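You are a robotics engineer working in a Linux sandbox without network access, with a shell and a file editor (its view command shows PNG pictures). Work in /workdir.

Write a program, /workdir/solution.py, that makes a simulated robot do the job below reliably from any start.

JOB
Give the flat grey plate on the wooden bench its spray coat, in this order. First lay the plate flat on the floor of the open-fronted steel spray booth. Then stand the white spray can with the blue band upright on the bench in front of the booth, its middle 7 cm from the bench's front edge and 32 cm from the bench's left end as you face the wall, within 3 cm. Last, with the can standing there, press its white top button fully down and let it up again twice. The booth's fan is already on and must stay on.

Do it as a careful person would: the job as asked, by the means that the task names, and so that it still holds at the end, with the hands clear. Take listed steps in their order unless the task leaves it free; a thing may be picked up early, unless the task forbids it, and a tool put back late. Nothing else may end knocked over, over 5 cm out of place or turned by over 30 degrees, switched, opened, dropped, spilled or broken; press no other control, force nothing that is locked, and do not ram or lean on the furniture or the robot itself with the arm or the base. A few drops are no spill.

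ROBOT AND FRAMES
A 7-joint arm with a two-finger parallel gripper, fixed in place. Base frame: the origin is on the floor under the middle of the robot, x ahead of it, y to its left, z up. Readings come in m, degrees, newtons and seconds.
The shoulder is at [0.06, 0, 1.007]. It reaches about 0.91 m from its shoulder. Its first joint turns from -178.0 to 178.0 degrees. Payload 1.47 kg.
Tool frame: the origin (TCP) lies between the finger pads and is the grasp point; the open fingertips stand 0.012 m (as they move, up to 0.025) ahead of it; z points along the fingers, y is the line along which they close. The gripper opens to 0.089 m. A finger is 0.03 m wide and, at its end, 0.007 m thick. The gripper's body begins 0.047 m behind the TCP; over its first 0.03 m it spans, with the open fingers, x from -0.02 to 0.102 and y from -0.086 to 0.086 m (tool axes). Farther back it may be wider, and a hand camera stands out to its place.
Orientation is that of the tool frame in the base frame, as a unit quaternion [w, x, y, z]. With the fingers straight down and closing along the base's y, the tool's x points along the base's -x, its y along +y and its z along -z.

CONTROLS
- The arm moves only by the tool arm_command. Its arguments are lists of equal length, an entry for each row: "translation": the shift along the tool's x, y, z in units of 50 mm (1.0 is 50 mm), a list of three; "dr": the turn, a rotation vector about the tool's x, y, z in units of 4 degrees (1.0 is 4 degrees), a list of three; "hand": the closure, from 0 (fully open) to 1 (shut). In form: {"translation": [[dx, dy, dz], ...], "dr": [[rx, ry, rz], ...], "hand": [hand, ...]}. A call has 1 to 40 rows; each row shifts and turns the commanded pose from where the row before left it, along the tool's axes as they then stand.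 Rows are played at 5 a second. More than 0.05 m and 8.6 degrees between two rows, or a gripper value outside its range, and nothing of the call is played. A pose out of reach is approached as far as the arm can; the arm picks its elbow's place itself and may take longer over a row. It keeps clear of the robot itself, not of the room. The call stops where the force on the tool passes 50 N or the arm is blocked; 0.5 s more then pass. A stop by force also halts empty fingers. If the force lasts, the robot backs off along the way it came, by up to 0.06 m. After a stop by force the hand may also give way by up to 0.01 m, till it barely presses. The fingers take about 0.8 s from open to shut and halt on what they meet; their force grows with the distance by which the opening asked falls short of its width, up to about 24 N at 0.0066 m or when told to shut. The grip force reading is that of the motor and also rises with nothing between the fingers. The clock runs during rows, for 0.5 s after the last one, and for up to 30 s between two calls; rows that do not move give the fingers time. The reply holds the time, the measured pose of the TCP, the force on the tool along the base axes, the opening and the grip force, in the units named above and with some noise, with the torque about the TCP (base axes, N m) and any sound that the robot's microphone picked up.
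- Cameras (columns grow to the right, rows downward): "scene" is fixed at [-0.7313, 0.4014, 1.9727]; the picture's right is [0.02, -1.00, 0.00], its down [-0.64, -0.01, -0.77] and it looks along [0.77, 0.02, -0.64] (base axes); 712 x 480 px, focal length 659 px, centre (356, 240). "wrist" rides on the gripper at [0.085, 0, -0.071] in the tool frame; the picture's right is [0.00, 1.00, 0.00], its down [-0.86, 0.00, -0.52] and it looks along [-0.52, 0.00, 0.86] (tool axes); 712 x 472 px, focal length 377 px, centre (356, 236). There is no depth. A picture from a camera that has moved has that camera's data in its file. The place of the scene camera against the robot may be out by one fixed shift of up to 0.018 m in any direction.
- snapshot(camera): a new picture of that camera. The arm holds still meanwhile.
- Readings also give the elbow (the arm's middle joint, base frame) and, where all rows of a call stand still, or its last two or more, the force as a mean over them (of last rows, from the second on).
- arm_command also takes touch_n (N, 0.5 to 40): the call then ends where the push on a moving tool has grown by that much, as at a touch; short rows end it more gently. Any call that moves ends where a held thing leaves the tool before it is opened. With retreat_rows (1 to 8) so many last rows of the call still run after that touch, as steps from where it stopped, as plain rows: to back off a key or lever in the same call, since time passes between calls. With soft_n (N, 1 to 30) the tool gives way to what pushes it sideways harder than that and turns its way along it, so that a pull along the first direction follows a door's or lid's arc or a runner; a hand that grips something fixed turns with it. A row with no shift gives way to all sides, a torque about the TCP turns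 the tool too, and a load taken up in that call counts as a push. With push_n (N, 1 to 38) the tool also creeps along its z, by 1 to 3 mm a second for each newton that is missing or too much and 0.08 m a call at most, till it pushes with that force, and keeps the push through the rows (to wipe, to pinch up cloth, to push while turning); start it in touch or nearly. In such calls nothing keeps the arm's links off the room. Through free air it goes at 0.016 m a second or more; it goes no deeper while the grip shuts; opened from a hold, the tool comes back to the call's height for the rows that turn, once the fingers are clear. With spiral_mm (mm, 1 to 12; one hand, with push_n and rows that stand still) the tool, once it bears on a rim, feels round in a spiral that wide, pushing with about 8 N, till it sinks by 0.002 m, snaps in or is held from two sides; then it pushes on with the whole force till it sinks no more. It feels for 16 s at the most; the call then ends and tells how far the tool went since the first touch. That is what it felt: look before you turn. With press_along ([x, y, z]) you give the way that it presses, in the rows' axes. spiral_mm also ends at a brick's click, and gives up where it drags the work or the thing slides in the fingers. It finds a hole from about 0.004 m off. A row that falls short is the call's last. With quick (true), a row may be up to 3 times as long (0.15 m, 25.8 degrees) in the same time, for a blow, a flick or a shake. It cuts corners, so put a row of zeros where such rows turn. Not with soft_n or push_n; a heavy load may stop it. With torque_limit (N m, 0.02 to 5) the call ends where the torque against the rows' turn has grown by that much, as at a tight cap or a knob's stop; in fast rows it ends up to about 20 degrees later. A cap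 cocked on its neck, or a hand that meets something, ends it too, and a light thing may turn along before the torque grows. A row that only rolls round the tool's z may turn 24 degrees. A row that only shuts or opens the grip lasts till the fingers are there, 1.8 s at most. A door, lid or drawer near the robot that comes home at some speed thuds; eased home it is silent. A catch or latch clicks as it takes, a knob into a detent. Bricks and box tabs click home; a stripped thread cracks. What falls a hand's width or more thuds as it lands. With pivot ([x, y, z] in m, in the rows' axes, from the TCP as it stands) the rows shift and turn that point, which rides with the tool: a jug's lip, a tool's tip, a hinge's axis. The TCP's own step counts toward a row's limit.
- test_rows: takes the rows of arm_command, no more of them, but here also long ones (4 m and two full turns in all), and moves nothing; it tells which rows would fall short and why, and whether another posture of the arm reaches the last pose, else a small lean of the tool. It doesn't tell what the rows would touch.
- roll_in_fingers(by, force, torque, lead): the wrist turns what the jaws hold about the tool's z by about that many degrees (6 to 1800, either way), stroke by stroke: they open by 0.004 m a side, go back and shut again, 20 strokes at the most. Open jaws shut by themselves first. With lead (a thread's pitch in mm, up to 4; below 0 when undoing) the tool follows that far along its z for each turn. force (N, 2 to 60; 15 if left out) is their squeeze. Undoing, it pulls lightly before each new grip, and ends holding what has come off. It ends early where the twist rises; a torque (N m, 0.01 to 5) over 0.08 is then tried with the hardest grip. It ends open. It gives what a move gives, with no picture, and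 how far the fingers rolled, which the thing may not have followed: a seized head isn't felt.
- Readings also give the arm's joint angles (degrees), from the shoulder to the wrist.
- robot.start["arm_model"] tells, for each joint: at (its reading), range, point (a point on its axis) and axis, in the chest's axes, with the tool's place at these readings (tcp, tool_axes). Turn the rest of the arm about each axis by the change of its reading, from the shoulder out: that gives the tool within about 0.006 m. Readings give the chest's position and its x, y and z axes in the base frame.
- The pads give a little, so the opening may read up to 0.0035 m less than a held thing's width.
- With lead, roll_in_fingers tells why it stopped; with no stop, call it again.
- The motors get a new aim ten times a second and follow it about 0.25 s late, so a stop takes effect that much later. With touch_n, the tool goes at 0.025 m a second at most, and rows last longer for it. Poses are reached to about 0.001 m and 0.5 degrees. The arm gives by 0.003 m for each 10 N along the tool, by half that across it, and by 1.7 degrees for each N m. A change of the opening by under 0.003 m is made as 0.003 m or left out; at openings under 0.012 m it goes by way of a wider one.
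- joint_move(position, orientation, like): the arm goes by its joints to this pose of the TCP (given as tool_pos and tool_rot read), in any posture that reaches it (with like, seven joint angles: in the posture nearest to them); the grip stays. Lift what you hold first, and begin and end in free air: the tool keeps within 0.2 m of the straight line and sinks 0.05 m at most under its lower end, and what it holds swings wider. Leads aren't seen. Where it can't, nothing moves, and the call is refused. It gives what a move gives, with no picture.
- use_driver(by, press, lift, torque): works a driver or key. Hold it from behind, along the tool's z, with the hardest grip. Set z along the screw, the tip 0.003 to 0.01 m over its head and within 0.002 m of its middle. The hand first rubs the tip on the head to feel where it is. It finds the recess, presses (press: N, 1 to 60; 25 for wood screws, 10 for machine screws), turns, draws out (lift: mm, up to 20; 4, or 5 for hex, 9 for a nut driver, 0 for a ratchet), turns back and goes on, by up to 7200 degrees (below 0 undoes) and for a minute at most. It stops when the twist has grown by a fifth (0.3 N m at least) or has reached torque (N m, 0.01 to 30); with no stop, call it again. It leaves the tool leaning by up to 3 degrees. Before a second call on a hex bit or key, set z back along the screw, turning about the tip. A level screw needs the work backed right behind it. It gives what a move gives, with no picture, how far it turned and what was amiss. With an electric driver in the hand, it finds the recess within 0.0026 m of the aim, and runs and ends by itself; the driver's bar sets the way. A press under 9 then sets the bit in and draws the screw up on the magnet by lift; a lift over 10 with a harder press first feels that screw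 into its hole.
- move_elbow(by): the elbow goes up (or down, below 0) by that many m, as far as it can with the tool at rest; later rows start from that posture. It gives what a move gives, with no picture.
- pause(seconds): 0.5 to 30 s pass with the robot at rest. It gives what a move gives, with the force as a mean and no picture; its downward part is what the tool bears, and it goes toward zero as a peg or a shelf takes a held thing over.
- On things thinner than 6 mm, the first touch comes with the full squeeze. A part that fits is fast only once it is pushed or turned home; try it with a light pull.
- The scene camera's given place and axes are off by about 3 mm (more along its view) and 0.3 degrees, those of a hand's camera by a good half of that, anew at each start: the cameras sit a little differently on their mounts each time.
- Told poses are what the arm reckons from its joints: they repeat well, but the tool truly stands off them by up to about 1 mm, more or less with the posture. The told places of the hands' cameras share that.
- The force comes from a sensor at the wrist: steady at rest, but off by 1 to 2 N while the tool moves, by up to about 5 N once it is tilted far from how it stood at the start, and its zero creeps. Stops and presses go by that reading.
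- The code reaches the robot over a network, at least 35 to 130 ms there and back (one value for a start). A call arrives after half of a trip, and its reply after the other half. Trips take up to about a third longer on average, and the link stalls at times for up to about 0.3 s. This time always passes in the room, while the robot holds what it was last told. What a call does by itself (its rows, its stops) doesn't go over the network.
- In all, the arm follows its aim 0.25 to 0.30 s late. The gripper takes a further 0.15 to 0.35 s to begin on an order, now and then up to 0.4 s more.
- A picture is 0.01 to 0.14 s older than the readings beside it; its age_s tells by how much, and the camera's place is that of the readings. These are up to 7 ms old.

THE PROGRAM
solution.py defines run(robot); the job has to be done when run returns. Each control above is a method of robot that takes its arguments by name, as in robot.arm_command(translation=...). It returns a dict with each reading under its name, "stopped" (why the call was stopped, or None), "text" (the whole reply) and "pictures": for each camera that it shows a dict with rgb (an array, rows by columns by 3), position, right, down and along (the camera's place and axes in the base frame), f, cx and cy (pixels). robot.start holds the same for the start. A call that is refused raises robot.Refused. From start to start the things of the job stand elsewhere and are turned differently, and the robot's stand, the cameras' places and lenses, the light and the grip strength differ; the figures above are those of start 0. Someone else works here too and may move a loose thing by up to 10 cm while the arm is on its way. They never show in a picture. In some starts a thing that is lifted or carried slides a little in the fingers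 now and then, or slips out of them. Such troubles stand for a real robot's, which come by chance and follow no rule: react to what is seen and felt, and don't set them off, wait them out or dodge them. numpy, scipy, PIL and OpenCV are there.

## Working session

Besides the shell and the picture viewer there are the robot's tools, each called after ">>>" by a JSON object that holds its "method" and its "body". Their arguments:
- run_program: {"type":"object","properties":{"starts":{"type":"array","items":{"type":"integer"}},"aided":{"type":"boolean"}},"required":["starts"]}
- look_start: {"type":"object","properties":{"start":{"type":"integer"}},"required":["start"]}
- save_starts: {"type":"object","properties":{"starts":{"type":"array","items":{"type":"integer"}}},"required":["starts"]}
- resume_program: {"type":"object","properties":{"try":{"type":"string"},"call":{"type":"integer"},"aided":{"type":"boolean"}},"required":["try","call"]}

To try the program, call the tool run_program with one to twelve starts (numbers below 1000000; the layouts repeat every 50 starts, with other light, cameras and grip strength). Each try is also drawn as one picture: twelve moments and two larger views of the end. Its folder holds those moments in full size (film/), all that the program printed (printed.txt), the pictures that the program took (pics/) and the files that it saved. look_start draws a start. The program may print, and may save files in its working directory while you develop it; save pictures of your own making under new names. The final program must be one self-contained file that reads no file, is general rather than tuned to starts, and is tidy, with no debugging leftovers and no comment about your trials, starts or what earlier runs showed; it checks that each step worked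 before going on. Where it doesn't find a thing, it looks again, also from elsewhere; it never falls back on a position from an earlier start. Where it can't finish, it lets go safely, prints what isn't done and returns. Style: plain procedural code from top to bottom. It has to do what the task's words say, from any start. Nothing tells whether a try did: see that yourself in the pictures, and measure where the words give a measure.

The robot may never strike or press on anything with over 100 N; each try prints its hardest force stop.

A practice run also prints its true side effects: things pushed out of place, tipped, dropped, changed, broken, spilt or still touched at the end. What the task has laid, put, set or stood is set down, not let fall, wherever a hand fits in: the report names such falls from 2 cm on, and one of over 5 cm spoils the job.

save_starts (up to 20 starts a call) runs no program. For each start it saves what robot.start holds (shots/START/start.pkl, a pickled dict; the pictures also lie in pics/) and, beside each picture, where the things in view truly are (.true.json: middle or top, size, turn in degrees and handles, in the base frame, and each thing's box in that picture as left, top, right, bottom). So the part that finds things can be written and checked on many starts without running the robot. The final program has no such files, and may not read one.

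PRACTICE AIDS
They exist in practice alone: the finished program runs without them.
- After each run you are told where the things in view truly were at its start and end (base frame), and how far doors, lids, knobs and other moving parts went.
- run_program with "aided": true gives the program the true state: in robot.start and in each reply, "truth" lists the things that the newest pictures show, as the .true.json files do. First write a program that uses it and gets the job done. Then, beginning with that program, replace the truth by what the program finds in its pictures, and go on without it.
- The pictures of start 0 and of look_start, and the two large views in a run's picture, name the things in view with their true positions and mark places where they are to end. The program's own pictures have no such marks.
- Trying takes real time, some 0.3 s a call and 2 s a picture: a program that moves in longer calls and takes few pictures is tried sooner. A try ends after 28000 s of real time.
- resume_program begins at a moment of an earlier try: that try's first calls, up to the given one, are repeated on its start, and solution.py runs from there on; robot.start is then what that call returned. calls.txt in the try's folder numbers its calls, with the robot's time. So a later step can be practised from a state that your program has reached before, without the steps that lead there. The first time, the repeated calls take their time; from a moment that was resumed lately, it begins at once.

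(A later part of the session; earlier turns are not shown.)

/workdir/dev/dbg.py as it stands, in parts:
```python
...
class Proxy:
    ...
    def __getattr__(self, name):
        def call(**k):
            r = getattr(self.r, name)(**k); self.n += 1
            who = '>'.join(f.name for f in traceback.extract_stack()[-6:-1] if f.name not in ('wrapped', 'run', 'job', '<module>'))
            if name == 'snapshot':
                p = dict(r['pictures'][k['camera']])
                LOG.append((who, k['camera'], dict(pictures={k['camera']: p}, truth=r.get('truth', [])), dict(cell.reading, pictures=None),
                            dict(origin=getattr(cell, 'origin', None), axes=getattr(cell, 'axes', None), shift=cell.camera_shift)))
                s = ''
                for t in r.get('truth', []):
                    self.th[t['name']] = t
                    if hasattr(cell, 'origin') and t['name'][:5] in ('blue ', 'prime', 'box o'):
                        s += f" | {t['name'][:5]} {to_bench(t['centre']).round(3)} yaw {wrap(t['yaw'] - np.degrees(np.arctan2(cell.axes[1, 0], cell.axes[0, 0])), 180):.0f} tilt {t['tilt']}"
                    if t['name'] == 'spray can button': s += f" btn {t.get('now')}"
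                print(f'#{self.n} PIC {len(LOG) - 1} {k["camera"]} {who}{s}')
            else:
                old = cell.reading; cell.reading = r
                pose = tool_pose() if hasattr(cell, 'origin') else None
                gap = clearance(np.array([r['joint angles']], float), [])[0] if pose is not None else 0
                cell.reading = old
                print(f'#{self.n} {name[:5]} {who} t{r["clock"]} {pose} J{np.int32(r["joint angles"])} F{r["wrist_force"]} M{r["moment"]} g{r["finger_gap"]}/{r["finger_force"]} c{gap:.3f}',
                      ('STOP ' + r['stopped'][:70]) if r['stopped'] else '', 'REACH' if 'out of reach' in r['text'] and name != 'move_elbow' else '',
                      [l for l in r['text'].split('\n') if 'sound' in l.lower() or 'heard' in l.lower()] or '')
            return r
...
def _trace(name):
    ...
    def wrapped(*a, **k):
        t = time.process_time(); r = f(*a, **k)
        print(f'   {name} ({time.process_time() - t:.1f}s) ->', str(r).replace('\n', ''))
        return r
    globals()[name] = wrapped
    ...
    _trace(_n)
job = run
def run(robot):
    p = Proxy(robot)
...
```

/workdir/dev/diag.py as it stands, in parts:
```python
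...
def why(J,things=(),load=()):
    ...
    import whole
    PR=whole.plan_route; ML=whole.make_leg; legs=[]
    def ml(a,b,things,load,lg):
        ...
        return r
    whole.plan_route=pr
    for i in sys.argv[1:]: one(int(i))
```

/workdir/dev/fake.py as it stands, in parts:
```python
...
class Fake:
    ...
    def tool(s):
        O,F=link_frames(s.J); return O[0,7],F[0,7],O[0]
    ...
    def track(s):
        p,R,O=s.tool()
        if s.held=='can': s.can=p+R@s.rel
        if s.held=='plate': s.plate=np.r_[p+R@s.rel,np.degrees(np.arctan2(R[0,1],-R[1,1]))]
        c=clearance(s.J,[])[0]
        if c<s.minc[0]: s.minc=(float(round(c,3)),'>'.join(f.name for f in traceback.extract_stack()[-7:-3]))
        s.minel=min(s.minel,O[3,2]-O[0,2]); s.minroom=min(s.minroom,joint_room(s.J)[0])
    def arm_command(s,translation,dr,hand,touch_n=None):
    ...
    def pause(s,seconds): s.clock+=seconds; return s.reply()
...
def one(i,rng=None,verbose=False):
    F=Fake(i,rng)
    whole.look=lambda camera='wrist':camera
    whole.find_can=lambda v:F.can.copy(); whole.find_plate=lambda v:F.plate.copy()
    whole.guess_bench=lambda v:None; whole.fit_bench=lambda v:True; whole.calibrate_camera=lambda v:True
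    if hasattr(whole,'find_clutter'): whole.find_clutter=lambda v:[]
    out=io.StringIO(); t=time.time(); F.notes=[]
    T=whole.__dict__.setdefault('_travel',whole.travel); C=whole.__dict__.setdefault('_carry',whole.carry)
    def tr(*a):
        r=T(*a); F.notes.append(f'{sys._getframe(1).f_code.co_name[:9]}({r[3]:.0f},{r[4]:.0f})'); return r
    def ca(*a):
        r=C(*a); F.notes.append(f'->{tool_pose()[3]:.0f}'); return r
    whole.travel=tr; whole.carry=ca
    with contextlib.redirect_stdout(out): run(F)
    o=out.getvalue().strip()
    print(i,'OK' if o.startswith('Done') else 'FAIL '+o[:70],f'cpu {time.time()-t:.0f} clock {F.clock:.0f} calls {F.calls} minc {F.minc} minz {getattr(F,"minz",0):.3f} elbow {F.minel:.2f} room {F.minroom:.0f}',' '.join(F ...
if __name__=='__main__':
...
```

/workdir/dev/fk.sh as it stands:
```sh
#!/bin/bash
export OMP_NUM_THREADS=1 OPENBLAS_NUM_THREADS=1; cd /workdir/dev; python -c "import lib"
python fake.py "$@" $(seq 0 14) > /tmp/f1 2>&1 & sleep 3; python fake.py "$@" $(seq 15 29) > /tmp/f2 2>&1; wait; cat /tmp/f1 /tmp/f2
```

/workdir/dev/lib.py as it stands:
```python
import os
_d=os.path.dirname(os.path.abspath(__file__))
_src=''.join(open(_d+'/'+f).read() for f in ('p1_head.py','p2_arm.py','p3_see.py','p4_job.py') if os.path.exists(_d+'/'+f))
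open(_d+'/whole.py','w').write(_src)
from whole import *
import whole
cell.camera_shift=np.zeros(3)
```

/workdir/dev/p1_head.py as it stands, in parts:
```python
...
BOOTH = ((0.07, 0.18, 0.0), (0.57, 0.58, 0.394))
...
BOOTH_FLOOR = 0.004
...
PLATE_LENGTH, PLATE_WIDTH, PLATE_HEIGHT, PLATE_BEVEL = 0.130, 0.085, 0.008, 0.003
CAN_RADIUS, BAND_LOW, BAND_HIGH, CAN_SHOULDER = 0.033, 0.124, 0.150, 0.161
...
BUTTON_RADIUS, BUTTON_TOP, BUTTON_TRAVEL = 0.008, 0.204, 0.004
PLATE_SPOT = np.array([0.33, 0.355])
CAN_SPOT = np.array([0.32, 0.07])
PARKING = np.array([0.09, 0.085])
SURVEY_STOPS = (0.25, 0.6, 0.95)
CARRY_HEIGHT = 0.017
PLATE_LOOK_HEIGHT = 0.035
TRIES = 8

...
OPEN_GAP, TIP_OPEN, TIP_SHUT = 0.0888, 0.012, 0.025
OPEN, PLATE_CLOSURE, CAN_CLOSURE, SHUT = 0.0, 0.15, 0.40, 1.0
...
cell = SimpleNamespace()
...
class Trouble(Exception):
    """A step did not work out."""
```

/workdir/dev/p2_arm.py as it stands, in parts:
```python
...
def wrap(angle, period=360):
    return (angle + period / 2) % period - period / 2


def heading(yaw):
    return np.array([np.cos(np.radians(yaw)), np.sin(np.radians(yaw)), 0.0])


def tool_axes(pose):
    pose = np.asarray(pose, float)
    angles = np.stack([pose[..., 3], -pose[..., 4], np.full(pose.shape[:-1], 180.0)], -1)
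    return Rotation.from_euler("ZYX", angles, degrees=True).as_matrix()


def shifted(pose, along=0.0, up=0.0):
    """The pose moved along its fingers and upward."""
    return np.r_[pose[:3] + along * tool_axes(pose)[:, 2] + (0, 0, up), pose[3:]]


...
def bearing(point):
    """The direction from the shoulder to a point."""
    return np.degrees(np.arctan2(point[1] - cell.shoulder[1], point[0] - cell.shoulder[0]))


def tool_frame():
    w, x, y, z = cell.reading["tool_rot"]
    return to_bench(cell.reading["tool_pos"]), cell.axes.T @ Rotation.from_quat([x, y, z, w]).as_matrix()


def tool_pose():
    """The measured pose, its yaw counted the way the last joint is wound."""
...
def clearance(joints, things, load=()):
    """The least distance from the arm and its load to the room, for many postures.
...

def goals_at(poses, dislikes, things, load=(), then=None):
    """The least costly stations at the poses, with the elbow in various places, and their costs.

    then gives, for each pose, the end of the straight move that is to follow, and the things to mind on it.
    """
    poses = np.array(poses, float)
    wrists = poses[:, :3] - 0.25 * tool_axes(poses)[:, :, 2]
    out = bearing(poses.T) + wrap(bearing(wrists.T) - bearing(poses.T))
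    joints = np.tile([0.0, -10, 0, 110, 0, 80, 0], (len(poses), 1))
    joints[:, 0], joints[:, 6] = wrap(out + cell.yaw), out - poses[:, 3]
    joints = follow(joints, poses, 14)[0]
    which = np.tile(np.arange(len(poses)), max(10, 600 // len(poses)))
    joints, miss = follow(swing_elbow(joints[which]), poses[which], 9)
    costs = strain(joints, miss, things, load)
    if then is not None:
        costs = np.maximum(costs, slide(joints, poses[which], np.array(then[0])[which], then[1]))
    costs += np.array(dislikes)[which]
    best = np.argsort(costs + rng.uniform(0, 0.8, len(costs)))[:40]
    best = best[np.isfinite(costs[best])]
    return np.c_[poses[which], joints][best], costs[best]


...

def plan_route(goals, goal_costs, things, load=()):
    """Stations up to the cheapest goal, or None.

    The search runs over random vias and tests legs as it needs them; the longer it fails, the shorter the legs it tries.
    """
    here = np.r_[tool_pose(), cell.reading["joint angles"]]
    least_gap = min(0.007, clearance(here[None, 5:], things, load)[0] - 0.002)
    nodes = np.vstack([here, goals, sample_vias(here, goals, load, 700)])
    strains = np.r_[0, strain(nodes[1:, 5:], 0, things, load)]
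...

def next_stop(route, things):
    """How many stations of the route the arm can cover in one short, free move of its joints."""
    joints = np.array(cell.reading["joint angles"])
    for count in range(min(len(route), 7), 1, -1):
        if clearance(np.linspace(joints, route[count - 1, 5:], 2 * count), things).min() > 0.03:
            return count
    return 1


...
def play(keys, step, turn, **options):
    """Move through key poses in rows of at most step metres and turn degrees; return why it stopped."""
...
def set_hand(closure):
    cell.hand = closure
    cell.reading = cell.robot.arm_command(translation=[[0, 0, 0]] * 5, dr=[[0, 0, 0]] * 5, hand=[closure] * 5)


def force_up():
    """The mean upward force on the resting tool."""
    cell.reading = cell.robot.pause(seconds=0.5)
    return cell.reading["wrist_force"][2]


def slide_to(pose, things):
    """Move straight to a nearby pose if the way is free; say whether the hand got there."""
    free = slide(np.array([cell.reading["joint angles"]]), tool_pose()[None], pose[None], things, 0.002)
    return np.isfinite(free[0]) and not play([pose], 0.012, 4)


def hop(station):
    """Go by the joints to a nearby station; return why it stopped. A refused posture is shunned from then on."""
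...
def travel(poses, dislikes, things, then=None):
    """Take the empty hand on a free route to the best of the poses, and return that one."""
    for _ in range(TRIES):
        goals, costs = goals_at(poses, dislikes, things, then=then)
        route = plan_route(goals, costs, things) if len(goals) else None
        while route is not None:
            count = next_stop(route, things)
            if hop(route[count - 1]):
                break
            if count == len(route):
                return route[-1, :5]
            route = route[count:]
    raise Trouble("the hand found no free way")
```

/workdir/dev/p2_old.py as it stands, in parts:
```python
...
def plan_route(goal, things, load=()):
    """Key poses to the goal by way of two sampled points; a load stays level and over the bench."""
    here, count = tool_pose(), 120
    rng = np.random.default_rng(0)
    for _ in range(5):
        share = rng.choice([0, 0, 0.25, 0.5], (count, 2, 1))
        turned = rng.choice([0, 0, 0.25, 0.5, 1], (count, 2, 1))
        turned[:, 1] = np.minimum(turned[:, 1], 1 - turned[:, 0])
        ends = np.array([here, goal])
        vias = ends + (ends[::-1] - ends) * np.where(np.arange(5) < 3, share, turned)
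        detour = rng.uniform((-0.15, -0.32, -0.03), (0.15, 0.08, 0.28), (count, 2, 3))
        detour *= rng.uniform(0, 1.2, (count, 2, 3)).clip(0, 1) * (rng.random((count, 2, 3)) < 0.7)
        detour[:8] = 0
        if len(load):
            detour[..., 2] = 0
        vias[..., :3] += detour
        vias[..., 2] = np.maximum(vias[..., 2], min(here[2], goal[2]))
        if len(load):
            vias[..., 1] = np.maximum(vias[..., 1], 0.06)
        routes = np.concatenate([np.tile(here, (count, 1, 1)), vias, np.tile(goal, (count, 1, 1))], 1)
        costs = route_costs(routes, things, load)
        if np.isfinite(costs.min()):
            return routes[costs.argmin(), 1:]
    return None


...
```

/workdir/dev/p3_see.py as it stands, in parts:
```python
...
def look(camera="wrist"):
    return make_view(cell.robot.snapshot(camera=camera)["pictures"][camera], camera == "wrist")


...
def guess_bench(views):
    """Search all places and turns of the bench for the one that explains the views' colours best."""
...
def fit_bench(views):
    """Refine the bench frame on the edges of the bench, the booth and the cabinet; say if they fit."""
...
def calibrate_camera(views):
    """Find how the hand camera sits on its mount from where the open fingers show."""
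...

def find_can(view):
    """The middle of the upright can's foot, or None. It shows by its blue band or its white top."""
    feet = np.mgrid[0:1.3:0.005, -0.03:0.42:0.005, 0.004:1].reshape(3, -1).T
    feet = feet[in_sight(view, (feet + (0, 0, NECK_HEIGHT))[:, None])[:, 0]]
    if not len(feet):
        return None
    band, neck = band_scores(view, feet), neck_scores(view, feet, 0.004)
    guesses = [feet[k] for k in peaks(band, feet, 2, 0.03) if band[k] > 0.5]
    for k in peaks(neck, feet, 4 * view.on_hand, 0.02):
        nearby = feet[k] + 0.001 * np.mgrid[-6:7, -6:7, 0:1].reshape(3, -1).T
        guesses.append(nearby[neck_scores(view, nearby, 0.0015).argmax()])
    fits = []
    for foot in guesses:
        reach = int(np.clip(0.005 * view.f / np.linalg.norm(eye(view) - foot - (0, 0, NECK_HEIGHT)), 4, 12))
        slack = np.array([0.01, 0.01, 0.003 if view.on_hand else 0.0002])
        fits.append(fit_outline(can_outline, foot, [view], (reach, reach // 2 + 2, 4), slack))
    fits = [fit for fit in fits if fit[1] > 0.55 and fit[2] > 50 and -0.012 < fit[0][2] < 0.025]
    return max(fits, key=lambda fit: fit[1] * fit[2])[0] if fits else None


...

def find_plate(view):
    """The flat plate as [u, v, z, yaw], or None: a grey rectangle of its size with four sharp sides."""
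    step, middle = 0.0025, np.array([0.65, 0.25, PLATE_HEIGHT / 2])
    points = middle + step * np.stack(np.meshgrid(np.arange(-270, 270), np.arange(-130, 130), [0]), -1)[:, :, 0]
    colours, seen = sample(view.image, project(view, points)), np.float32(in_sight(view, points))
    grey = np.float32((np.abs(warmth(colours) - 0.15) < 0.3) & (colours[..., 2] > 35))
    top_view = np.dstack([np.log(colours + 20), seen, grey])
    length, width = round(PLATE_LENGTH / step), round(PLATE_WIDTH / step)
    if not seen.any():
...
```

```bash
cd /workdir/dev; python - <<'E'
s=open('p2_arm.py').read()
s=s.replace('''def goals_at(poses, dislikes, things, load=(), then=None):
    """The least costly stations at the poses, with the elbow in various places, and their costs.

    then gives, for each pose, the end of the straight move that is to follow, and the things to mind on it.
    """''','''def goals_at(poses, dislikes, things, load=(), then=None, variety=0.8):
    """Stations of low cost at the poses, with the elbow in various places, and their costs.

    then gives, for each pose, the end of the straight move that is to follow, and the things to mind on it.
    """''')
s=s.replace('rng.uniform(0, 0.8, len(costs))','rng.uniform(0, variety, len(costs))')
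s=s.replace('def plan_route(goals, goal_costs, things, load=()):','def search_route(goals, goal_costs, things, load):')
s=s.replace('''def next_stop(''','''def plan_route(poses, dislikes, things, load=(), then=None):
    """Stations up to the best of the poses that can be reached; none if there is no free way."""
    for variety in (0.8, 3, 10, 30):
        goals, costs = goals_at(poses, dislikes, things, load, then, variety)
        route = search_route(goals, costs, things, load) if len(goals) else None
        if route is not None:
            return route
    return []


def next_stop(''')
s=s.replace('''    for _ in range(TRIES):
        goals, costs = goals_at(poses, dislikes, things, then=then)
        route = plan_route(goals, costs, things) if len(goals) else None
        while route is not None:
''','''    for _ in range(5):
        route = plan_route(poses, dislikes, things, then=then)
        while len(route):
''')
s=s.replace('''def force_up():
    """The mean upward force on the resting tool."""
    cell.reading = cell.robot.pause(seconds=0.5)
    return cell.reading["wrist_force"][2]
''','''def resting_force():
    cell.reading = cell.robot.pause(seconds=0.5)
    return np.array(cell.reading["wrist_force"])
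''')
open('p2_arm.py','w').write(s)

s=open('p1_head.py').read()
s=s.replace('''PARKING = np.array([0.09, 0.085])
SURVEY_STOPS = (0.25, 0.6, 0.95)
''','''PLATE_ZONE = np.array([(0.18, 0.26), (0.46, 0.46)])
PARKING_PLACES = np.array([(0.09, 0.085), (0.685, 0.36), (0.95, 0.08)])
SURVEY_STOPS = np.array([(0.25, 0.08), (0.6, 0.08), (0.95, 0.08)])
''').replace('TRIES = 8','TRIES = 10')
open('p1_head.py','w').write(s)

s=open('p3_see.py').read()
s=s.replace('''def find_can(view):
    """The middle of the upright can's foot, or None. It shows by its blue band or its white top."""''','''def find_can(view, expected=None):
    """The middle of the upright can's foot, or None. It shows by its blue band or its white top."""''')
s=s.replace('''    fits = []
    for foot in guesses:
''','''    if expected is not None:
        guesses.append(np.r_[expected[:2], 0.004])
    fits = []
    for foot in guesses:
''')
s=s.replace('def find_plate(view):','def find_plate(view, expected=None):')
open('p3_see.py','w').write(s)
E
cat > p4_job.py <<'E'
# ---------------------------------------------------------------- looking round

def apart(first, second):
    return np.linalg.norm(first[:2] - second[:2])


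def obstacles():
    """The loose things that the empty hand has to keep off."""
    return cell.clutter + ([] if cell.can is None else [(cell.can, cell.can + (0, 0, 0.175), CAN_RADIUS)])


def survey(point):
    """Look down on a point of the bench from above everything that stands on it."""
    ways = np.array([(back, yaw, lean) for back in (0.09, 0.16, 0.28) for yaw in range(45, 136, 15) for lean in (28, 42)])
    poses = [(*(point[:2] - back * heading(yaw)[:2]), 0.3, yaw, lean) for back, yaw, lean in ways]
    travel(poses, np.abs(ways - (0, 90, 42)) @ (8, 0.015, 0.02), obstacles())
    return look()


def seek(finder, near, name):
    """Look for a thing from here, from above where it should be, from along the bench, and with the scene camera."""
    found = finder(look(), near)
    for point in [near] + sorted(SURVEY_STOPS, key=lambda stop: apart(stop, near)):
        if found is None:
            found = finder(survey(point), near)
    if found is None:
        found = finder(look("scene"), near)
    if found is None:
        raise Trouble(f"the {name} is nowhere to be seen")
    return found


def get_bearings():
    """Find the bench, sharpen it from above, and note where the can stands."""
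    scene, views = look("scene"), [look()]
    for turn in (70, -140, 0):
        guess_bench([scene] + views)
        if fit_bench(views):
            break
        play([tool_pose() + (0, 0, 0, turn, 0)], 0.03, 6)
        views.append(look())
    else:
        raise Trouble("the bench is nowhere to be seen")
    cell.can = find_can(scene)
    views += [survey(stop) for stop in SURVEY_STOPS]
    if not (calibrate_camera(views) and fit_bench(views)):
        raise Trouble("the bench does not look as expected")
    sightings = [can for can in map(find_can, [scene] + views) if can is not None]
    cell.can = sightings[-1] if sightings else seek(find_can, SURVEY_STOPS[1] + (0.15, 0.05), "can")


# ---------------------------------------------------------------- carrying

def grip_and_lift(closure, width, rise):
    """Close on a thing and lift it; say whether the fingers hold something of its width."""
    set_hand(closure)
    if abs(cell.reading["finger_gap"] - width) > 0.004:
        return False
    return not play([shifted(tool_pose(), up=rise)], 0.004, 4) and abs(cell.reading["finger_gap"] - width) < 0.004


def carry(route):
    """Carry the load low over the bench in short steps, until it is there, slips or touches something."""
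    gap, usual = cell.reading["finger_gap"], resting_force()
    for station in route:
        if hop(station) or abs(cell.reading["finger_gap"] - gap) > 0.002:
            return
        if np.linalg.norm(cell.reading["wrist_force"] - usual) > 2 and np.linalg.norm(resting_force() - usual) > 2:
            return
        usual += 0.2 * (cell.reading["wrist_force"] - usual)


def set_down():
    """Lower the hand until what it holds is borne from below, and open."""
    if cell.reading["finger_gap"] > OPEN_GAP * (1 - cell.hand) + 0.004:
        play([shifted(tool_pose(), up=-CARRY_HEIGHT - 0.01)], 0.002, 4, touch_n=3)
    set_hand(OPEN)


# ---------------------------------------------------------------- the can

def can_grip(foot, yaw, lean):
    """The slanted grip on the can's band, with the top passing between the palm and the camera."""
    return shifted(np.r_[foot[:2], np.clip(foot[2], 0, CARRY_HEIGHT) + 0.132, yaw, lean], along=-0.009)


def backed_off(grip):
    """The pose behind a grip on the can from which the fingers clear its top."""
    return shifted(grip, along=-0.105 / np.cos(np.radians(grip[4])))


def reach_can():
    """Bring the open fingers round the can; say whether it stood still meanwhile."""
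    turns = np.arange(-120, 121, 15)
    grips = np.array([can_grip(cell.can, bearing(cell.can) + turn, lean) for lean in (35, 48) for turn in turns])
    dislikes = 0.003 * np.abs(grips[:, 3] - bearing(cell.can)) + 0.03 * grips[:, 4]
    over = travel([backed_off(grip) for grip in grips], dislikes, obstacles(), (grips, cell.clutter))
    for back, allowed in ((0.07, 0.02), (0.0, 0.005)):
        expected, cell.can = cell.can, find_can(look(), cell.can)
        if cell.can is None or apart(cell.can, expected) > allowed:
            play([over], 0.015, 4)
            cell.can = seek(find_can, expected, "can")
            return False
        if not slide_to(shifted(can_grip(cell.can, *over[3:]), along=-back), cell.clutter):
            play([over], 0.015, 4)
            return False
    return True


def route_with_can(spots, keep_off):
    """A route for the lifted can to one of the spots, the earlier ones preferred."""
    place, axes = tool_frame()
    load = [(7, (np.r_[cell.can[:2], height] - place) @ axes, CAN_RADIUS) for height in (0.045, 0.1, 0.16)]
    turns = np.arange(-120, 121, 15)
    poses = [can_grip(np.r_[spot, CARRY_HEIGHT], bearing(spot) + turn, tool_pose()[4]) for spot in spots for turn in turns]
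    then = [backed_off(shifted(pose, up=-CARRY_HEIGHT)) for pose in poses], cell.clutter
    return plan_route(poses, 1.5 * np.repeat(range(len(spots)), len(turns)), cell.clutter + keep_off, load, then)


def move_can(spots, tolerance, keep_off):
    """Stand the can on one of the spots, taking it anew until it is seen to stand there."""
    for tries_left in range(TRIES, -1, -1):
        if min(apart(cell.can, spot) for spot in spots) < tolerance:
            return
        if not (tries_left and reach_can()):
            continue
        if grip_and_lift(CAN_CLOSURE, 2 * CAN_RADIUS, CARRY_HEIGHT - np.clip(cell.can[2], 0, PLATE_HEIGHT)):
            carry(route_with_can(spots, keep_off))
        set_down()
        cell.can = np.r_[shifted(tool_pose(), along=0.009)[:2], 0]
        play([backed_off(tool_pose())], 0.015, 4)
        cell.can = seek(find_can, cell.can, "can")
    raise Trouble("the can could not be brought to its place")


def park_can():
    """Take the can well away from the plate and its way into the booth, without passing over its own spot."""
    spots = [spot for spot in PARKING_PLACES if apart(spot, cell.plate) > 0.27 and (spot[0] < 0.8 or cell.plate[0] < spot[0])]
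    own_spot = [(np.r_[CAN_SPOT, 0], np.r_[CAN_SPOT, 0.05], 0.005)] if apart(cell.can, CAN_SPOT) > 0.05 else []
    move_can(spots, 0.05, own_spot)


# ---------------------------------------------------------------- the plate

def floor_under(point):
    inside = BOOTH[0][0] < point[0] < BOOTH[1][0] and point[1] > BOOTH[0][1] - 0.02
    return BOOTH_FLOOR if inside else 0.0


def plate_grip(plate, yaw, lean, offset):
    """The grip across the plate's width, offset along it, with the fingertips on the ground.

    yaw only picks one of the ways round.
    """
    yaw += wrap(plate[3] - yaw, 180)
    tips = TIP_OPEN * np.cos(np.radians(lean)) + 0.014 * abs(np.sin(np.radians(lean)))
    middle = plate[:3] + offset * heading(yaw)
    return np.r_[middle[:2], floor_under(middle) + tips, yaw, lean]


def booth_task(lean, offset):
    """What the planner needs to bring the plate, held with that lean and offset, over its spot."""
    yaws = bearing(PLATE_SPOT) + np.arange(-165, 166, 15)
    lows = np.array([plate_grip(np.r_[PLATE_SPOT, 0, yaw], yaw, lean, offset) for yaw in yaws])
    load = [(7, (along - offset, aside, 0) @ tool_axes((0, 0, 0, 0, lean)), 0.012)
            for along in (-0.055, 0, 0.055) for aside in (-0.033, 0.033)]
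    then = lows + (0, 0, PLATE_LOOK_HEIGHT, 0, 0), obstacles()
    return lows + (0, 0, CARRY_HEIGHT - BOOTH_FLOOR, 0, 0), np.zeros(len(lows)), obstacles(), load, then


def reach_plate():
    """Bring the open fingers down on both sides of the plate; return the grip's lean and offset, or None."""
    leans = {lean: min(goals_at(*booth_task(lean, 0))[1], default=np.inf) + 0.08 * abs(lean) for lean in (0, 10, -10, 20, -20)}
    ways = [(bearing(cell.plate) + turn, lean, offset) for turn in (0, 180, -180) for lean in leans
            for offset in (0, 0.018, -0.018, 0.035, -0.035)]
    grips = np.array([plate_grip(cell.plate, *way) for way in ways])
    overs = grips + (0, 0, PLATE_LOOK_HEIGHT if floor_under(cell.plate) else 0.13, 0, 0)
    over = travel(overs, [leans[lean] + 40 * abs(offset) for _, lean, offset in ways], obstacles(), (grips, obstacles()))
    hold = ways[np.linalg.norm(overs - over, axis=1).argmin()][1:]
    for _ in range(4):
        expected, cell.plate = cell.plate, find_plate(look(), cell.plate)
        if cell.plate is None or apart(cell.plate, expected) > 0.02 or abs(wrap(cell.plate[3] - expected[3], 180)) > 8:
            play([over], 0.015, 4)
            cell.plate = seek(find_plate, expected, "plate")
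            return None
        grip = plate_grip(cell.plate, over[3], *hold)
        off = tool_pose() - grip
        if abs(off[:3] @ heading(grip[3] + 90)) < 0.0015 and abs(off[3]) < 1.5 and np.linalg.norm(off[:3]) < 0.025:
            play([shifted(grip, up=-0.005)], 0.002, 4, touch_n=3)
            if tool_pose()[2] < grip[2] + 0.0035:
                play([shifted(tool_pose(), up=0.002)], 0.002, 4)
                return hold
        if not slide_to(shifted(grip, up=0.018), obstacles()):
            break
    play([over], 0.015, 4)
    return None


def plate_is_laid():
    """Whether the whole plate lies well inside the booth."""
    reach = np.abs(heading(cell.plate[3])) * PLATE_LENGTH / 2 + np.abs(heading(cell.plate[3] + 90)) * PLATE_WIDTH / 2
    return (cell.plate[:2] - reach[:2] > PLATE_ZONE[0]).all() and (cell.plate[:2] + reach[:2] < PLATE_ZONE[1]).all()


def lay_plate():
    """Lay the plate on the booth's floor, taking it anew until it is seen to lie there."""
    for tries_left in range(TRIES, -1, -1):
        if plate_is_laid():
            return
        hold = tries_left and reach_plate()
        if not hold:
            continue
        if grip_and_lift(PLATE_CLOSURE, PLATE_WIDTH, CARRY_HEIGHT - floor_under(tool_pose())):
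            carry(plan_route(*booth_task(*hold)))
        set_down()
        play([shifted(tool_pose(), up=PLATE_LOOK_HEIGHT)], 0.006, 4)
        cell.plate = seek(find_plate, tool_pose(), "plate")
    raise Trouble("the plate could not be brought into the booth")


# ---------------------------------------------------------------- the button

def hover_over_button():
    """Hold the fingers straight over the button of the can, once that is seen to stand on its spot."""
    for _ in range(TRIES):
        move_can([CAN_SPOT], 0.015, [])
        expected, yaws = cell.can, bearing(cell.can) + np.arange(-120, 121, 15)
        lows = np.array([(*cell.can[:2], BUTTON_TOP + TIP_SHUT - 0.01, yaw, 0) for yaw in yaws])
        over = travel(lows + (0, 0, 0.05, 0, 0), np.zeros(len(lows)), obstacles(), (lows, []))
        cell.can = seek(find_can, expected, "can")
        if apart(cell.can, tool_pose()) < 0.006 and apart(cell.can, CAN_SPOT) < 0.02:
            return np.r_[cell.can[:2], over[2:]]
    raise Trouble("the can does not stay on its spot")


def push_button(over):
    """Push the button down step by step until it sinks no more, and let it up; say if it went all the way."""
    top = BUTTON_TOP + TIP_SHUT
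    above = np.r_[over[:2], top + 0.004, over[3:]]
    play([over, above], 0.01, 4)
    play([above], 0.01, 4)
    unloaded, depths = resting_force()[2], [top - tool_pose()[2]] * 2
    for _ in range(18):
        cell.reading = cell.robot.arm_command(translation=[[0, 0, 0.05], [0, 0, 0], [0, 0, 0]],
                                              dr=[[0, 0, 0]] * 3, hand=[SHUT] * 3)
        depths.append(top - tool_pose()[2])
        push = cell.reading["wrist_force"][2] - unloaded
        down = 0.7 * BUTTON_TRAVEL < depths[-1] < 2.5 * BUTTON_TRAVEL and push > 12
        if down and depths[-1] - depths[-3] < 0.0004:
            break
        if push > 41 or depths[-1] > 2.5 * BUTTON_TRAVEL or cell.reading["stopped"]:
            break
    play([shifted(over, up=0.02)], 0.005, 4)
    return down


def spray():
    """Press the button fully down and let it up again, twice."""
    presses = 0
    for _ in range(4):
        over = hover_over_button()
        set_hand(SHUT)
        while presses < 2 and push_button(over):
            presses += 1
        set_hand(OPEN)
        if presses == 2:
            return
    raise Trouble(f"the button went fully down {presses} times only")


# ---------------------------------------------------------------- the job

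def let_go():
    """Set down whatever is held and draw the hand back."""
    if cell.hand in (PLATE_CLOSURE, CAN_CLOSURE):
        set_down()
    if hasattr(cell, "origin"):
        slide_to(shifted(tool_pose(), along=-0.08), [])


def run(robot):
    cell.robot, cell.reading, cell.hand = robot, robot.start, OPEN
    cell.camera_shift, cell.can, cell.clutter, cell.refused = np.zeros(3), None, [], []
    to_do = ["lay the plate in the booth", "stand the can on its spot", "press the button twice"]
    try:
        get_bearings()
        cell.plate = cell.can
        park_can()
        cell.plate = seek(find_plate, cell.plate, "plate")
        lay_plate()
        to_do.pop(0)
        move_can([CAN_SPOT], 0.015, [])
        to_do.pop(0)
        spray()
        to_do.pop(0)
        survey(CAN_SPOT)
        if apart(seek(find_can, CAN_SPOT, "can"), CAN_SPOT) > 0.03:
            raise Trouble("the can has left its spot")
        survey(SURVEY_STOPS[1])
        print("Done: the plate lies in the booth, the can stands on its spot, and its button was pressed twice.")
    except (Trouble, robot.Refused) as trouble:
        let_go()
        print(f"Stopped because {trouble}. Not done: {'; '.join(to_do) or 'the final check'}.")
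E
python - <<'E'
s=open('/workdir/dev/fake.py').read()
s=s.replace("whole.find_can=lambda v:F.can.copy(); whole.find_plate=lambda v:F.plate.copy()","whole.find_can=lambda v,e=None:F.can.copy(); whole.find_plate=lambda v,e=None:F.plate.copy()")
s=s.replace("F.notes[2:]","F.notes[3:-2]").replace("f'->{tool_pose()[3]:.0f}'","f'->{tool_pose()[3]:.0f}@{tool_pose()[0]:.1f}'")
s=s.replace("traceback.extract_stack()[-7:-3]","traceback.extract_stack()[-8:-3]")
open('/workdir/dev/fake.py','w').write(s)
s=open('/workdir/dev/lib.py').read()
s+="cell.refused=[]\n"
open('/workdir/dev/lib.py','w').write(s)
s=open('/workdir/dev/dbg.py').read()
s=s.replace("            r = getattr(self.r, name)(**k); self.n += 1\n","""            try:
                r = getattr(self.r, name)(**k); self.n += 1
            except self.Refused as e:
                print('REFUSED', name, e, k.get('like'), 'from', cell.reading['joint angles'], 'gap', clearance(np.array([k['like']]), []) if 'like' in k else '')
                raise
""")
s=s.replace("""print(f'   {name} ({time.process_time() - t:.1f}s) ->', str(r).replace('\\n', ''))""","""print(f'   {name} ({time.process_time() - t:.1f}s) ->', (len(r), r[-1][:5] if len(r) else None) if name == 'plan_route' else str(r).replace('\\n', ''))""")
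s=s.replace("job = run\n","""_set_down = set_down
def set_down():
    if hasattr(cell, 'origin'): look()
    _set_down()
job = run
""")
s=s.replace("dict(cell.reading, pictures=None)","dict(cell.reading, pictures=None, can=getattr(cell, 'can', None), plate=getattr(cell, 'plate', None))")
open('/workdir/dev/dbg.py','w').write(s)
E
time ./fk.sh | cut -c1-330
```

```text
0 OK cpu 3 clock 144 calls 141 minc (0.009, 'run>get_bearings>survey>tr>travel') minz 0.015 elbow 0.15 room 16 reach_can(138,35) ->160@0.1 reach_pla(133,10) ->114@0.3 reach_can(160,35) ->159@0.3 hover_ove(159,0)
1 OK cpu 3 clock 204 calls 201 minc (0.022, 'one>run>lay_plate>ca>carry') minz 0.015 elbow 0.12 room 14 reach_can(83,35) ->163@0.1 reach_pla(-99,-10) ->220@0.3 reach_can(163,35) ->164@0.3 hover_ove(164,0)
2 OK cpu 3 clock 177 calls 173 minc (0.007, 'run>lay_plate>reach_plate>tr>travel') minz 0.015 elbow 0.14 room 19 reach_can(74,35) ->162@0.1 reach_pla(50,0) ->10@0.3 reach_can(162,48) ->158@0.3 hover_ove(143,0)
3 OK cpu 3 clock 209 calls 206 minc (0.013, 'one>run>lay_plate>ca>carry') minz 0.014 elbow 0.12 room 8 reach_can(79,35) ->161@0.1 reach_pla(-95,-20) ->-54@0.3 reach_can(161,35) ->158@0.3 hover_ove(158,0)
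4 OK cpu 4 clock 172 calls 169 minc (-0.0, 'run>get_bearings>survey>tr>travel') minz 0.015 elbow 0.11 room 8 reach_can(88,35) ->160@0.1 reach_pla(66,20) ->63@0.3 reach_can(160,35) ->158@0.3 hover_ove(143,0)
5 OK cpu 3 clock 163 calls 160 minc (0.022, 'run>move_can>reach_can>tr>travel') minz 0.015 elbow 0.16 room 14 reach_can(97,35) ->96@0.1 reach_pla(144,20) ->127@0.3 reach_can(156,35) ->156@0.3 hover_ove(156,0)
6 OK cpu 3 clock 169 calls 166 minc (0.01, 'run>park_can>move_can>ca>carry') minz 0.015 elbow 0.11 room 2 reach_can(120,35) ->118@0.1 reach_pla(109,10) ->98@0.3 reach_can(118,35) ->101@0.3 hover_ove(146,0)
7 OK cpu 3 clock 212 calls 209 minc (0.013, 'run>park_can>move_can>ca>carry') minz 0.015 elbow 0.14 room 16 reach_can(74,35) ->79@0.1 reach_pla(-67,0) ->61@0.3 reach_can(169,35) ->163@0.3 hover_ove(163,0)
8 OK cpu 3 clock 207 calls 204 minc (0.017, 'run>lay_plate>reach_plate>tr>travel') minz 0.015 elbow 0.14 room 10 reach_can(70,35) ->84@0.1 reach_pla(150,-10) ->216@0.3 reach_can(174,35) ->171@0.3 hover_ove(171,0)
9 OK cpu 3 clock 190 calls 187 minc (0.006, 'run>get_bearings>survey>tr>travel') minz 0.015 elbow 0.07 room 7 reach_can(86,35) ->99@0.1 reach_pla(155,0) ->123@0.3 reach_can(114,35) ->79@0.3 hover_ove(34,0)
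10 OK cpu 3 clock 179 calls 176 minc (0.012, 'run>get_bearings>survey>tr>travel') minz 0.015 elbow 0.12 room 17 reach_can(85,35) ->95@0.1 reach_pla(170,0) ->137@0.3 reach_can(155,35) ->165@0.3 hover_ove(165,0)
11 OK cpu 3 clock 206 calls 203 minc (0.001, 'run>get_bearings>survey>tr>travel') minz 0.014 elbow 0.11 room 15 reach_can(84,35) ->154@0.1 reach_pla(-45,-10) ->238@0.3 reach_can(169,35) ->175@0.3 hover_ove(175,0)
12 OK cpu 3 clock 187 calls 184 minc (0.01, 'run>move_can>reach_can>tr>travel') minz 0.015 elbow 0.14 room 16 reach_can(82,35) ->98@0.1 reach_pla(23,0) ->-11@0.3 reach_can(98,35) ->38@0.3 hover_ove(23,0)
13 OK cpu 3 clock 177 calls 174 minc (0.013, 'run>get_bearings>survey>tr>travel') minz 0.015 elbow 0.12 room 5 reach_can(90,35) ->161@0.1 reach_pla(239,-20) ->231@0.3 reach_can(161,35) ->173@0.3 hover_ove(173,0)
14 OK cpu 3 clock 163 calls 159 minc (0.014, 'run>lay_plate>reach_plate>tr>travel') minz 0.015 elbow 0.16 room 9 reach_can(122,48) ->175@0.1 reach_pla(87,10) ->84@0.3 reach_can(160,35) ->159@0.3 hover_ove(159,0)
15 OK cpu 3 clock 195 calls 192 minc (-0.012, 'run>get_bearings>survey>tr>travel') minz 0.015 elbow 0.12 room 16 reach_can(85,35) ->154@0.1 reach_pla(166,0) ->193@0.3 reach_can(169,35) ->175@0.3 hover_ove(175,0)
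16 OK cpu 3 clock 179 calls 176 minc (0.018, 'one>run>lay_plate>ca>carry') minz 0.015 elbow 0.16 room 13 reach_can(110,35) ->160@0.1 reach_pla(68,10) ->69@0.3 reach_can(160,35) ->159@0.3 hover_ove(159,0)
17 OK cpu 4 clock 170 calls 167 minc (0.019, 'one>run>lay_plate>ca>carry') minz 0.015 elbow 0.14 room 13 reach_can(124,35) ->153@0.1 reach_pla(240,10) ->109@0.3 reach_can(168,35) ->166@0.3 hover_ove(166,0)
18 OK cpu 3 clock 152 calls 149 minc (-0.004, 'run>get_bearings>survey>tr>travel') minz 0.015 elbow 0.14 room 17 reach_can(135,35) ->160@0.1 reach_pla(163,10) ->159@0.3 reach_can(160,35) ->159@0.3 hover_ove(159,0)
19 OK cpu 3 clock 170 calls 166 minc (-0.005, 'run>get_bearings>survey>tr>travel') minz 0.014 elbow 0.12 room 0 reach_can(20,48) ->176@0.1 reach_pla(172,10) ->66@0.3 reach_can(161,35) ->158@0.3 hover_ove(158,0)
20 OK cpu 3 clock 196 calls 193 minc (0.012, 'run>park_can>move_can>ca>carry') minz 0.015 elbow 0.15 room 17 reach_can(71,35) ->78@0.1 reach_pla(168,0) ->135@0.3 reach_can(153,35) ->166@0.3 hover_ove(166,0)
21 OK cpu 3 clock 207 calls 204 minc (0.007, 'run>lay_plate>reach_plate>tr>travel') minz 0.014 elbow 0.12 room 16 reach_can(79,35) ->154@0.1 reach_pla(4,-20) ->223@0.4 reach_can(169,35) ->175@0.3 hover_ove(175,0)
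22 OK cpu 3 clock 178 calls 175 minc (0.013, 'run>move_can>reach_can>tr>travel') minz 0.015 elbow 0.16 room 18 reach_can(131,35) ->160@0.1 reach_pla(169,10) ->114@0.3 reach_can(160,35) ->159@0.3 hover_ove(159,0)
23 OK cpu 3 clock 149 calls 146 minc (0.021, '<module>>one>run>spray') minz 0.015 elbow 0.14 room 17 reach_can(164,35) ->174@0.1 reach_pla(208,0) ->141@0.3 reach_can(114,35) ->111@0.3 hover_ove(141,0)
24 OK cpu 3 clock 189 calls 186 minc (0.014, 'one>run>lay_plate>ca>carry') minz 0.014 elbow 0.12 room 8 reach_can(82,35) ->169@0.1 reach_pla(124,20) ->103@0.3 reach_can(169,35) ->175@0.3 hover_ove(175,0)
25 FAIL Stopped because the can could not be brought to its place. Not done: l cpu 68 clock 122 calls 101 minc (0.046, 'run>get_bearings>survey>tr>travel') minz 0.000 elbow 0.18 room 23 reach_can(58,35) ->58@1.0 reach_can(58,35) ->58@1.0 reach_can(58,35) ->58@1.0 reach_can(58,35) ->58@1.0 reach_can(58,35) ->58@1.0 reach_can(58,3
26 OK cpu 4 clock 178 calls 174 minc (0.012, '<module>>one>run>spray>push_button') minz 0.015 elbow 0.18 room 16 reach_can(137,48) ->167@0.1 reach_pla(84,10) ->76@0.3 reach_can(107,35) ->102@0.3 hover_ove(132,0)
27 OK cpu 3 clock 186 calls 183 minc (0.012, 'one>run>lay_plate>ca>carry') minz 0.014 elbow 0.16 room 13 reach_can(89,35) ->127@0.1 reach_pla(-95,-10) ->-55@0.3 reach_can(172,35) ->169@0.3 hover_ove(169,0)
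28 OK cpu 3 clock 174 calls 171 minc (0.012, 'run>lay_plate>reach_plate>tr>travel') minz 0.015 elbow 0.16 room 14 reach_can(124,35) ->116@0.1 reach_pla(72,10) ->82@0.3 reach_can(116,35) ->44@0.3 hover_ove(29,0)
29 OK cpu 3 clock 193 calls 190 minc (0.007, 'one>run>lay_plate>ca>carry') minz 0.014 elbow 0.11 room 8 reach_can(80,35) ->154@0.1 reach_pla(-117,-20) ->-62@0.3 reach_can(139,35) ->175@0.3 hover_ove(175,0)
real	1m54.770s
user	2m32.934s
sys	0m1.339s
```

```bash
cd /workdir/dev; sed -i 's/PR=whole.plan_route/PR=whole.search_route/; s/whole.plan_route=pr/whole.search_route=pr/' diag.py; export OMP_NUM_THREADS=1 OPENBLAS_NUM_THREADS=1; timeout 15 python diag.py 25 2>&1 | head -24 | cut -c1-200; python - <<'E'
from diag import *
for i in ids():
    F=Fake(i); print(i,tool_pose().round(2),why(F.J[0]))
E
```

```text
NONE from [ 0.97  0.03  0.16 58.21 35.  ] ball18(L7)-cab 0.137 J[ 23  16   0  93  28  44 -50] elbow [0.12 0.05 0.27] shoulder [ 0.38 -0.28  0.11] goals 1 legs 273 ok 73
   goal [ 0.09  0.08  0.16 68.47 35.  ] 3.1 ball4(L4)-mast 0.010 J[ 99 -16  39 123 -26  59  81] elbow [-0.03 -0.05  0.29]
   [('ball8(L5)-mast', 129), ('ball7(L4)-mast', 55), ('ball9(L5)-mast', 10), ('ball6(L4)-mast', 6)]
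NONE from [ 0.97  0.03  0.16 58.21 35.  ] ball18(L7)-cab 0.137 J[ 23  16   0  93  28  44 -50] elbow [0.12 0.05 0.27] shoulder [ 0.38 -0.28  0.11] goals 1 legs 282 ok 82
   goal [ 0.09  0.08  0.16 68.47 35.  ] 1.7 ball4(L4)-mast 0.026 J[ 85 -20  50 123 -19  57  76] elbow [-0.05 -0.07  0.29]
   [('ball8(L5)-mast', 123), ('ball9(L5)-mast', 37), ('ball7(L4)-mast', 29), ('ball6(L4)-mast', 11)]
NONE from [ 0.97  0.03  0.16 58.21 35.  ] ball18(L7)-cab 0.137 J[ 23  16   0  93  28  44 -50] elbow [0.12 0.05 0.27] shoulder [ 0.38 -0.28  0.11] goals 2 legs 277 ok 77
   goal [ 0.09  0.08  0.16 68.47 35.  ] 1.7 ball4(L4)-mast 0.031 J[ 82 -22  52 123 -17  56  75] elbow [-0.05 -0.08  0.28]
   goal [ 0.09  0.08  0.16 83.47 35.  ] 3.3 ball8(L5)-mast 0.009 J[ 94 -24  39 131 -15  46  59] elbow [-0.03 -0.09  0.28]
   [('ball8(L5)-mast', 82), ('ball9(L5)-mast', 56), ('ball7(L4)-mast', 51), ('ball6(L4)-mast', 10), ('ball5(L4)-mast', 1)]
NONE from [ 0.97  0.03  0.16 58.21 35.  ] ball18(L7)-cab 0.137 J[ 23  16   0  93  28  44 -50] elbow [0.12 0.05 0.27] shoulder [ 0.38 -0.28  0.11] goals 2 legs 259 ok 59
   goal [ 0.09  0.08  0.16 83.47 35.  ] 3.6 ball8(L5)-mast 0.007 J[ 99 -23  35 131 -18  46  62] elbow [-0.02 -0.08  0.29]
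   goal [ 0.09  0.08  0.16 68.47 35.  ] 1.7 ball4(L4)-mast 0.028 J[ 84 -21  51 123 -18  57  76] elbow [-0.05 -0.07  0.29]
   [('ball8(L5)-mast', 101), ('ball9(L5)-mast', 76), ('ball7(L4)-mast', 21), ('ball6(L4)-mast', 2)]
NONE from [ 0.97  0.03  0.16 58.21 35.  ] ball18(L7)-cab 0.137 J[ 21  16   2  93  27  43 -50] elbow [0.12 0.05 0.27] shoulder [ 0.38 -0.28  0.11] goals 3 legs 254 ok 54
   goal [ 0.09  0.08  0.16 68.47 35.  ] 1.7 ball4(L4)-mast 0.044 J[ 76 -26  57 124 -11  55  70] elbow [-0.07 -0.09  0.28]
   goal [ 0.09  0.08  0.16 83.47 35.  ] 3.5 ball8(L5)-mast 0.007 J[ 98 -23  36 131 -18  46  61] elbow [-0.02 -0.08  0.29]
   goal [ 0.09  0.08  0.16 83.47 35.  ] 3.3 ball8(L5)-mast 0.008 J[ 95 -24  39 131 -15  46  60] elbow [-0.03 -0.09  0.28]
   [('ball8(L5)-mast', 118), ('ball9(L5)-mast', 60), ('ball7(L4)-mast', 22)]
NONE from [ 0.97  0.03  0.16 58.21 35.  ] ball18(L7)-cab 0.137 J[ 21  16   2  93  27  43 -50] elbow [0.12 0.05 0.27] shoulder [ 0.38 -0.28  0.11] goals 4 legs 279 ok 73
   goal [ 0.09  0.08  0.16 83.47 35.  ] 3.5 ball8(L5)-mast 0.007 J[ 98 -23  36 131 -18  46  61] elbow [-0.02 -0.08  0.29]
   goal [ 0.09  0.08  0.16 68.47 35.  ] 2.0 ball4(L4)-mast 0.017 J[ 92 -18  44 123 -23  58  79] elbow [-0.03 -0.06  0.29]
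   goal [ 0.09  0.08  0.16 83.47 35.  ] 3.6 ball8(L5)-mast 0.007 J[ 99 -23  35 131 -18  46  62] elbow [-0.02 -0.08  0.29]
   [('ball8(L5)-mast', 109), ('ball9(L5)-mast', 85), ('ball23(L7)-thing', 6), ('ball7(L4)-mast', 5), ('ball6(L4)-mast', 1)]
0 [  0.42  -0.05   0.37 225.    -0.11] ball7(L4)-head 0.006 J[ 83 -18   0  82   0 115 -96] elbow [ 0.03 -0.03  0.29]
1 [  0.45   0.02   0.37 225.     0.  ] ball6(L4)-head 0.024 J[  77  -19    0   83    0  116 -102] elbow [ 0.02 -0.04  0.29]
2 [  0.54  -0.09   0.37 180.     0.  ] ball3(L3)-head 0.116 J[  52  -17  -11   81   -3  115 -139] elbow [-0.01 -0.04  0.3 ]
3 [  0.5    0.04   0.4  225.    -0.11] ball16(L7)-switch 0.030 J[  57  -18    0   77    0  121 -122] elbow [ 0.01 -0.04  0.29]
4 [  0.38   0.09   0.41 224.89   0.  ] ball14(L7)-switch -0.001 J[  40   -9    1   66    0  122 -137] elbow [-0.    0.01  0.3 ]
5 [  0.44  -0.09   0.37 225.     0.  ] ball6(L4)-head 0.021 J[  79  -19    0   83    0  116 -100] elbow [ 0.03 -0.04  0.29]
6 [  0.72   0.08   0.37 -90.11   0.23] ball20(L7)-cab 0.103 J[-40 -14  10  78   2 115 151] elbow [-0.02 -0.01  0.3 ]
7 [   0.73   -0.14    0.37 -135.      0.  ] ball0(L2)-mast 0.053 J[-41 -28  16  88   8 118 157] elbow [-0.1   0.01  0.28]
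8 [  0.44  -0.04   0.43 270.    -0.11] ball20(L7)-switch 0.119 J[ 110  -28  -37   66  -24  134 -120] elbow [0.09 0.07 0.28]
9 [  0.39  -0.02   0.37 -45.11  -0.  ] ball1(L3)-mast 0.058 J[-91 -40  32  86  25 127 130] elbow [-0.13 -0.09  0.25]
10 [  0.62  -0.01   0.41 -45.11  -0.23] ball2(L3)-head 0.083 J[-65 -16   0  73   0 123 115] elbow [-0.01 -0.03  0.3 ]
11 [  0.48   0.07   0.37 224.89   0.  ] ball16(L7)-switch -0.004 J[  43  -18    0   82    0  115 -137] elbow [-0.   -0.04  0.29]
12 [  0.31  -0.02   0.37 269.77   0.  ] ball20(L7)-switch 0.094 J[  78  -36  -29   87  -20  123 -137] elbow [ 0.14 -0.    0.26]
13 [  0.37   0.     0.42 225.     0.  ] ball6(L4)-head 0.011 J[ 77 -11   4  66   1 124 -97] elbow [-0.   -0.01  0.3 ]
14 [  0.51   0.06   0.37 225.    -0.11] ball16(L7)-switch 0.018 J[  65   -9   -2   73    0  115 -117] elbow [0.   0.01 0.3 ]
15 [  0.46   0.08   0.37 225.     0.  ] ball16(L7)-switch -0.016 J[  45  -15    0   80    0  115 -134] elbow [-0.   -0.03  0.3 ]
16 [   0.86   -0.05    0.37 -134.89    0.  ] ball1(L3)-mast 0.100 J[-100  -37   47   74   34  127  143] elbow [-0.05  0.15  0.25]
17 [  0.63  -0.03   0.37 225.     0.  ] ball3(L3)-head 0.131 J[  61  -17  -18   80   -6  116 -139] elbow [ 0.03 -0.04  0.29]
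18 [  0.42  -0.05   0.37 225.11   0.  ] ball6(L4)-head -0.007 J[  57  -19   17   82    6  116 -103] elbow [-0.   -0.05  0.29]
19 [  0.34  -0.01   0.4  224.89   0.  ] ball7(L4)-head -0.008 J[ 90 -14  -1  74   0 119 -90] elbow [ 0.02 -0.01  0.3 ]
20 [  0.3   -0.02   0.37 -45.     0.  ] ball0(L2)-mast 0.076 J[-37 -24   0  87   0 117 141] elbow [ 0.01 -0.07  0.29]
21 [  0.63  -0.04   0.37 225.     0.  ] ball16(L7)-roof 0.152 J[  63  -34  -27   87  -17  122 -149] elbow [ 0.06 -0.11  0.27]
22 [  0.56  -0.01   0.37 225.     0.  ] ball5(L4)-head 0.071 J[  54  -22    0   86    0  116 -125] elbow [ 0.01 -0.06  0.29]
23 [  0.31  -0.15   0.42 269.89   0.  ] ball5(L4)-head 0.057 J[  64  -13    0   67    0  126 -115] elbow [ 0.02 -0.01  0.3 ]
24 [  0.58  -0.     0.37 225.     0.  ] ball16(L7)-switch 0.108 J[  76  -33  -27   87  -17  121 -136] elbow [ 0.09 -0.09  0.27]
25 [  0.64  -0.22   0.37 180.     0.  ] ball0(L2)-column 0.168 J[  79  -36  -29   86  -20  123 -137] elbow [-0.   -0.14  0.26]
26 [  0.54  -0.06   0.4  269.77   0.  ] ball20(L7)-switch 0.160 J[  87  -39  -34   75  -29  134 -142] elbow [0.15 0.02 0.25]
27 [  0.38  -0.04   0.37 225.     0.  ] ball6(L4)-head 0.017 J[ 79 -18   0  82   0 115 -99] elbow [ 0.03 -0.04  0.29]
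28 [  0.46  -0.02   0.37 225.11   0.  ] ball16(L7)-switch 0.091 J[  58  -26  -13   87   -6  117 -137] elbow [ 0.03 -0.08  0.29]
29 [  0.6   -0.02   0.43 225.    -0.11] ball16(L7)-roof 0.131 J[  93  -29  -36   66  -24  135 -137] elbow [ 0.1  -0.05  0.28]
```

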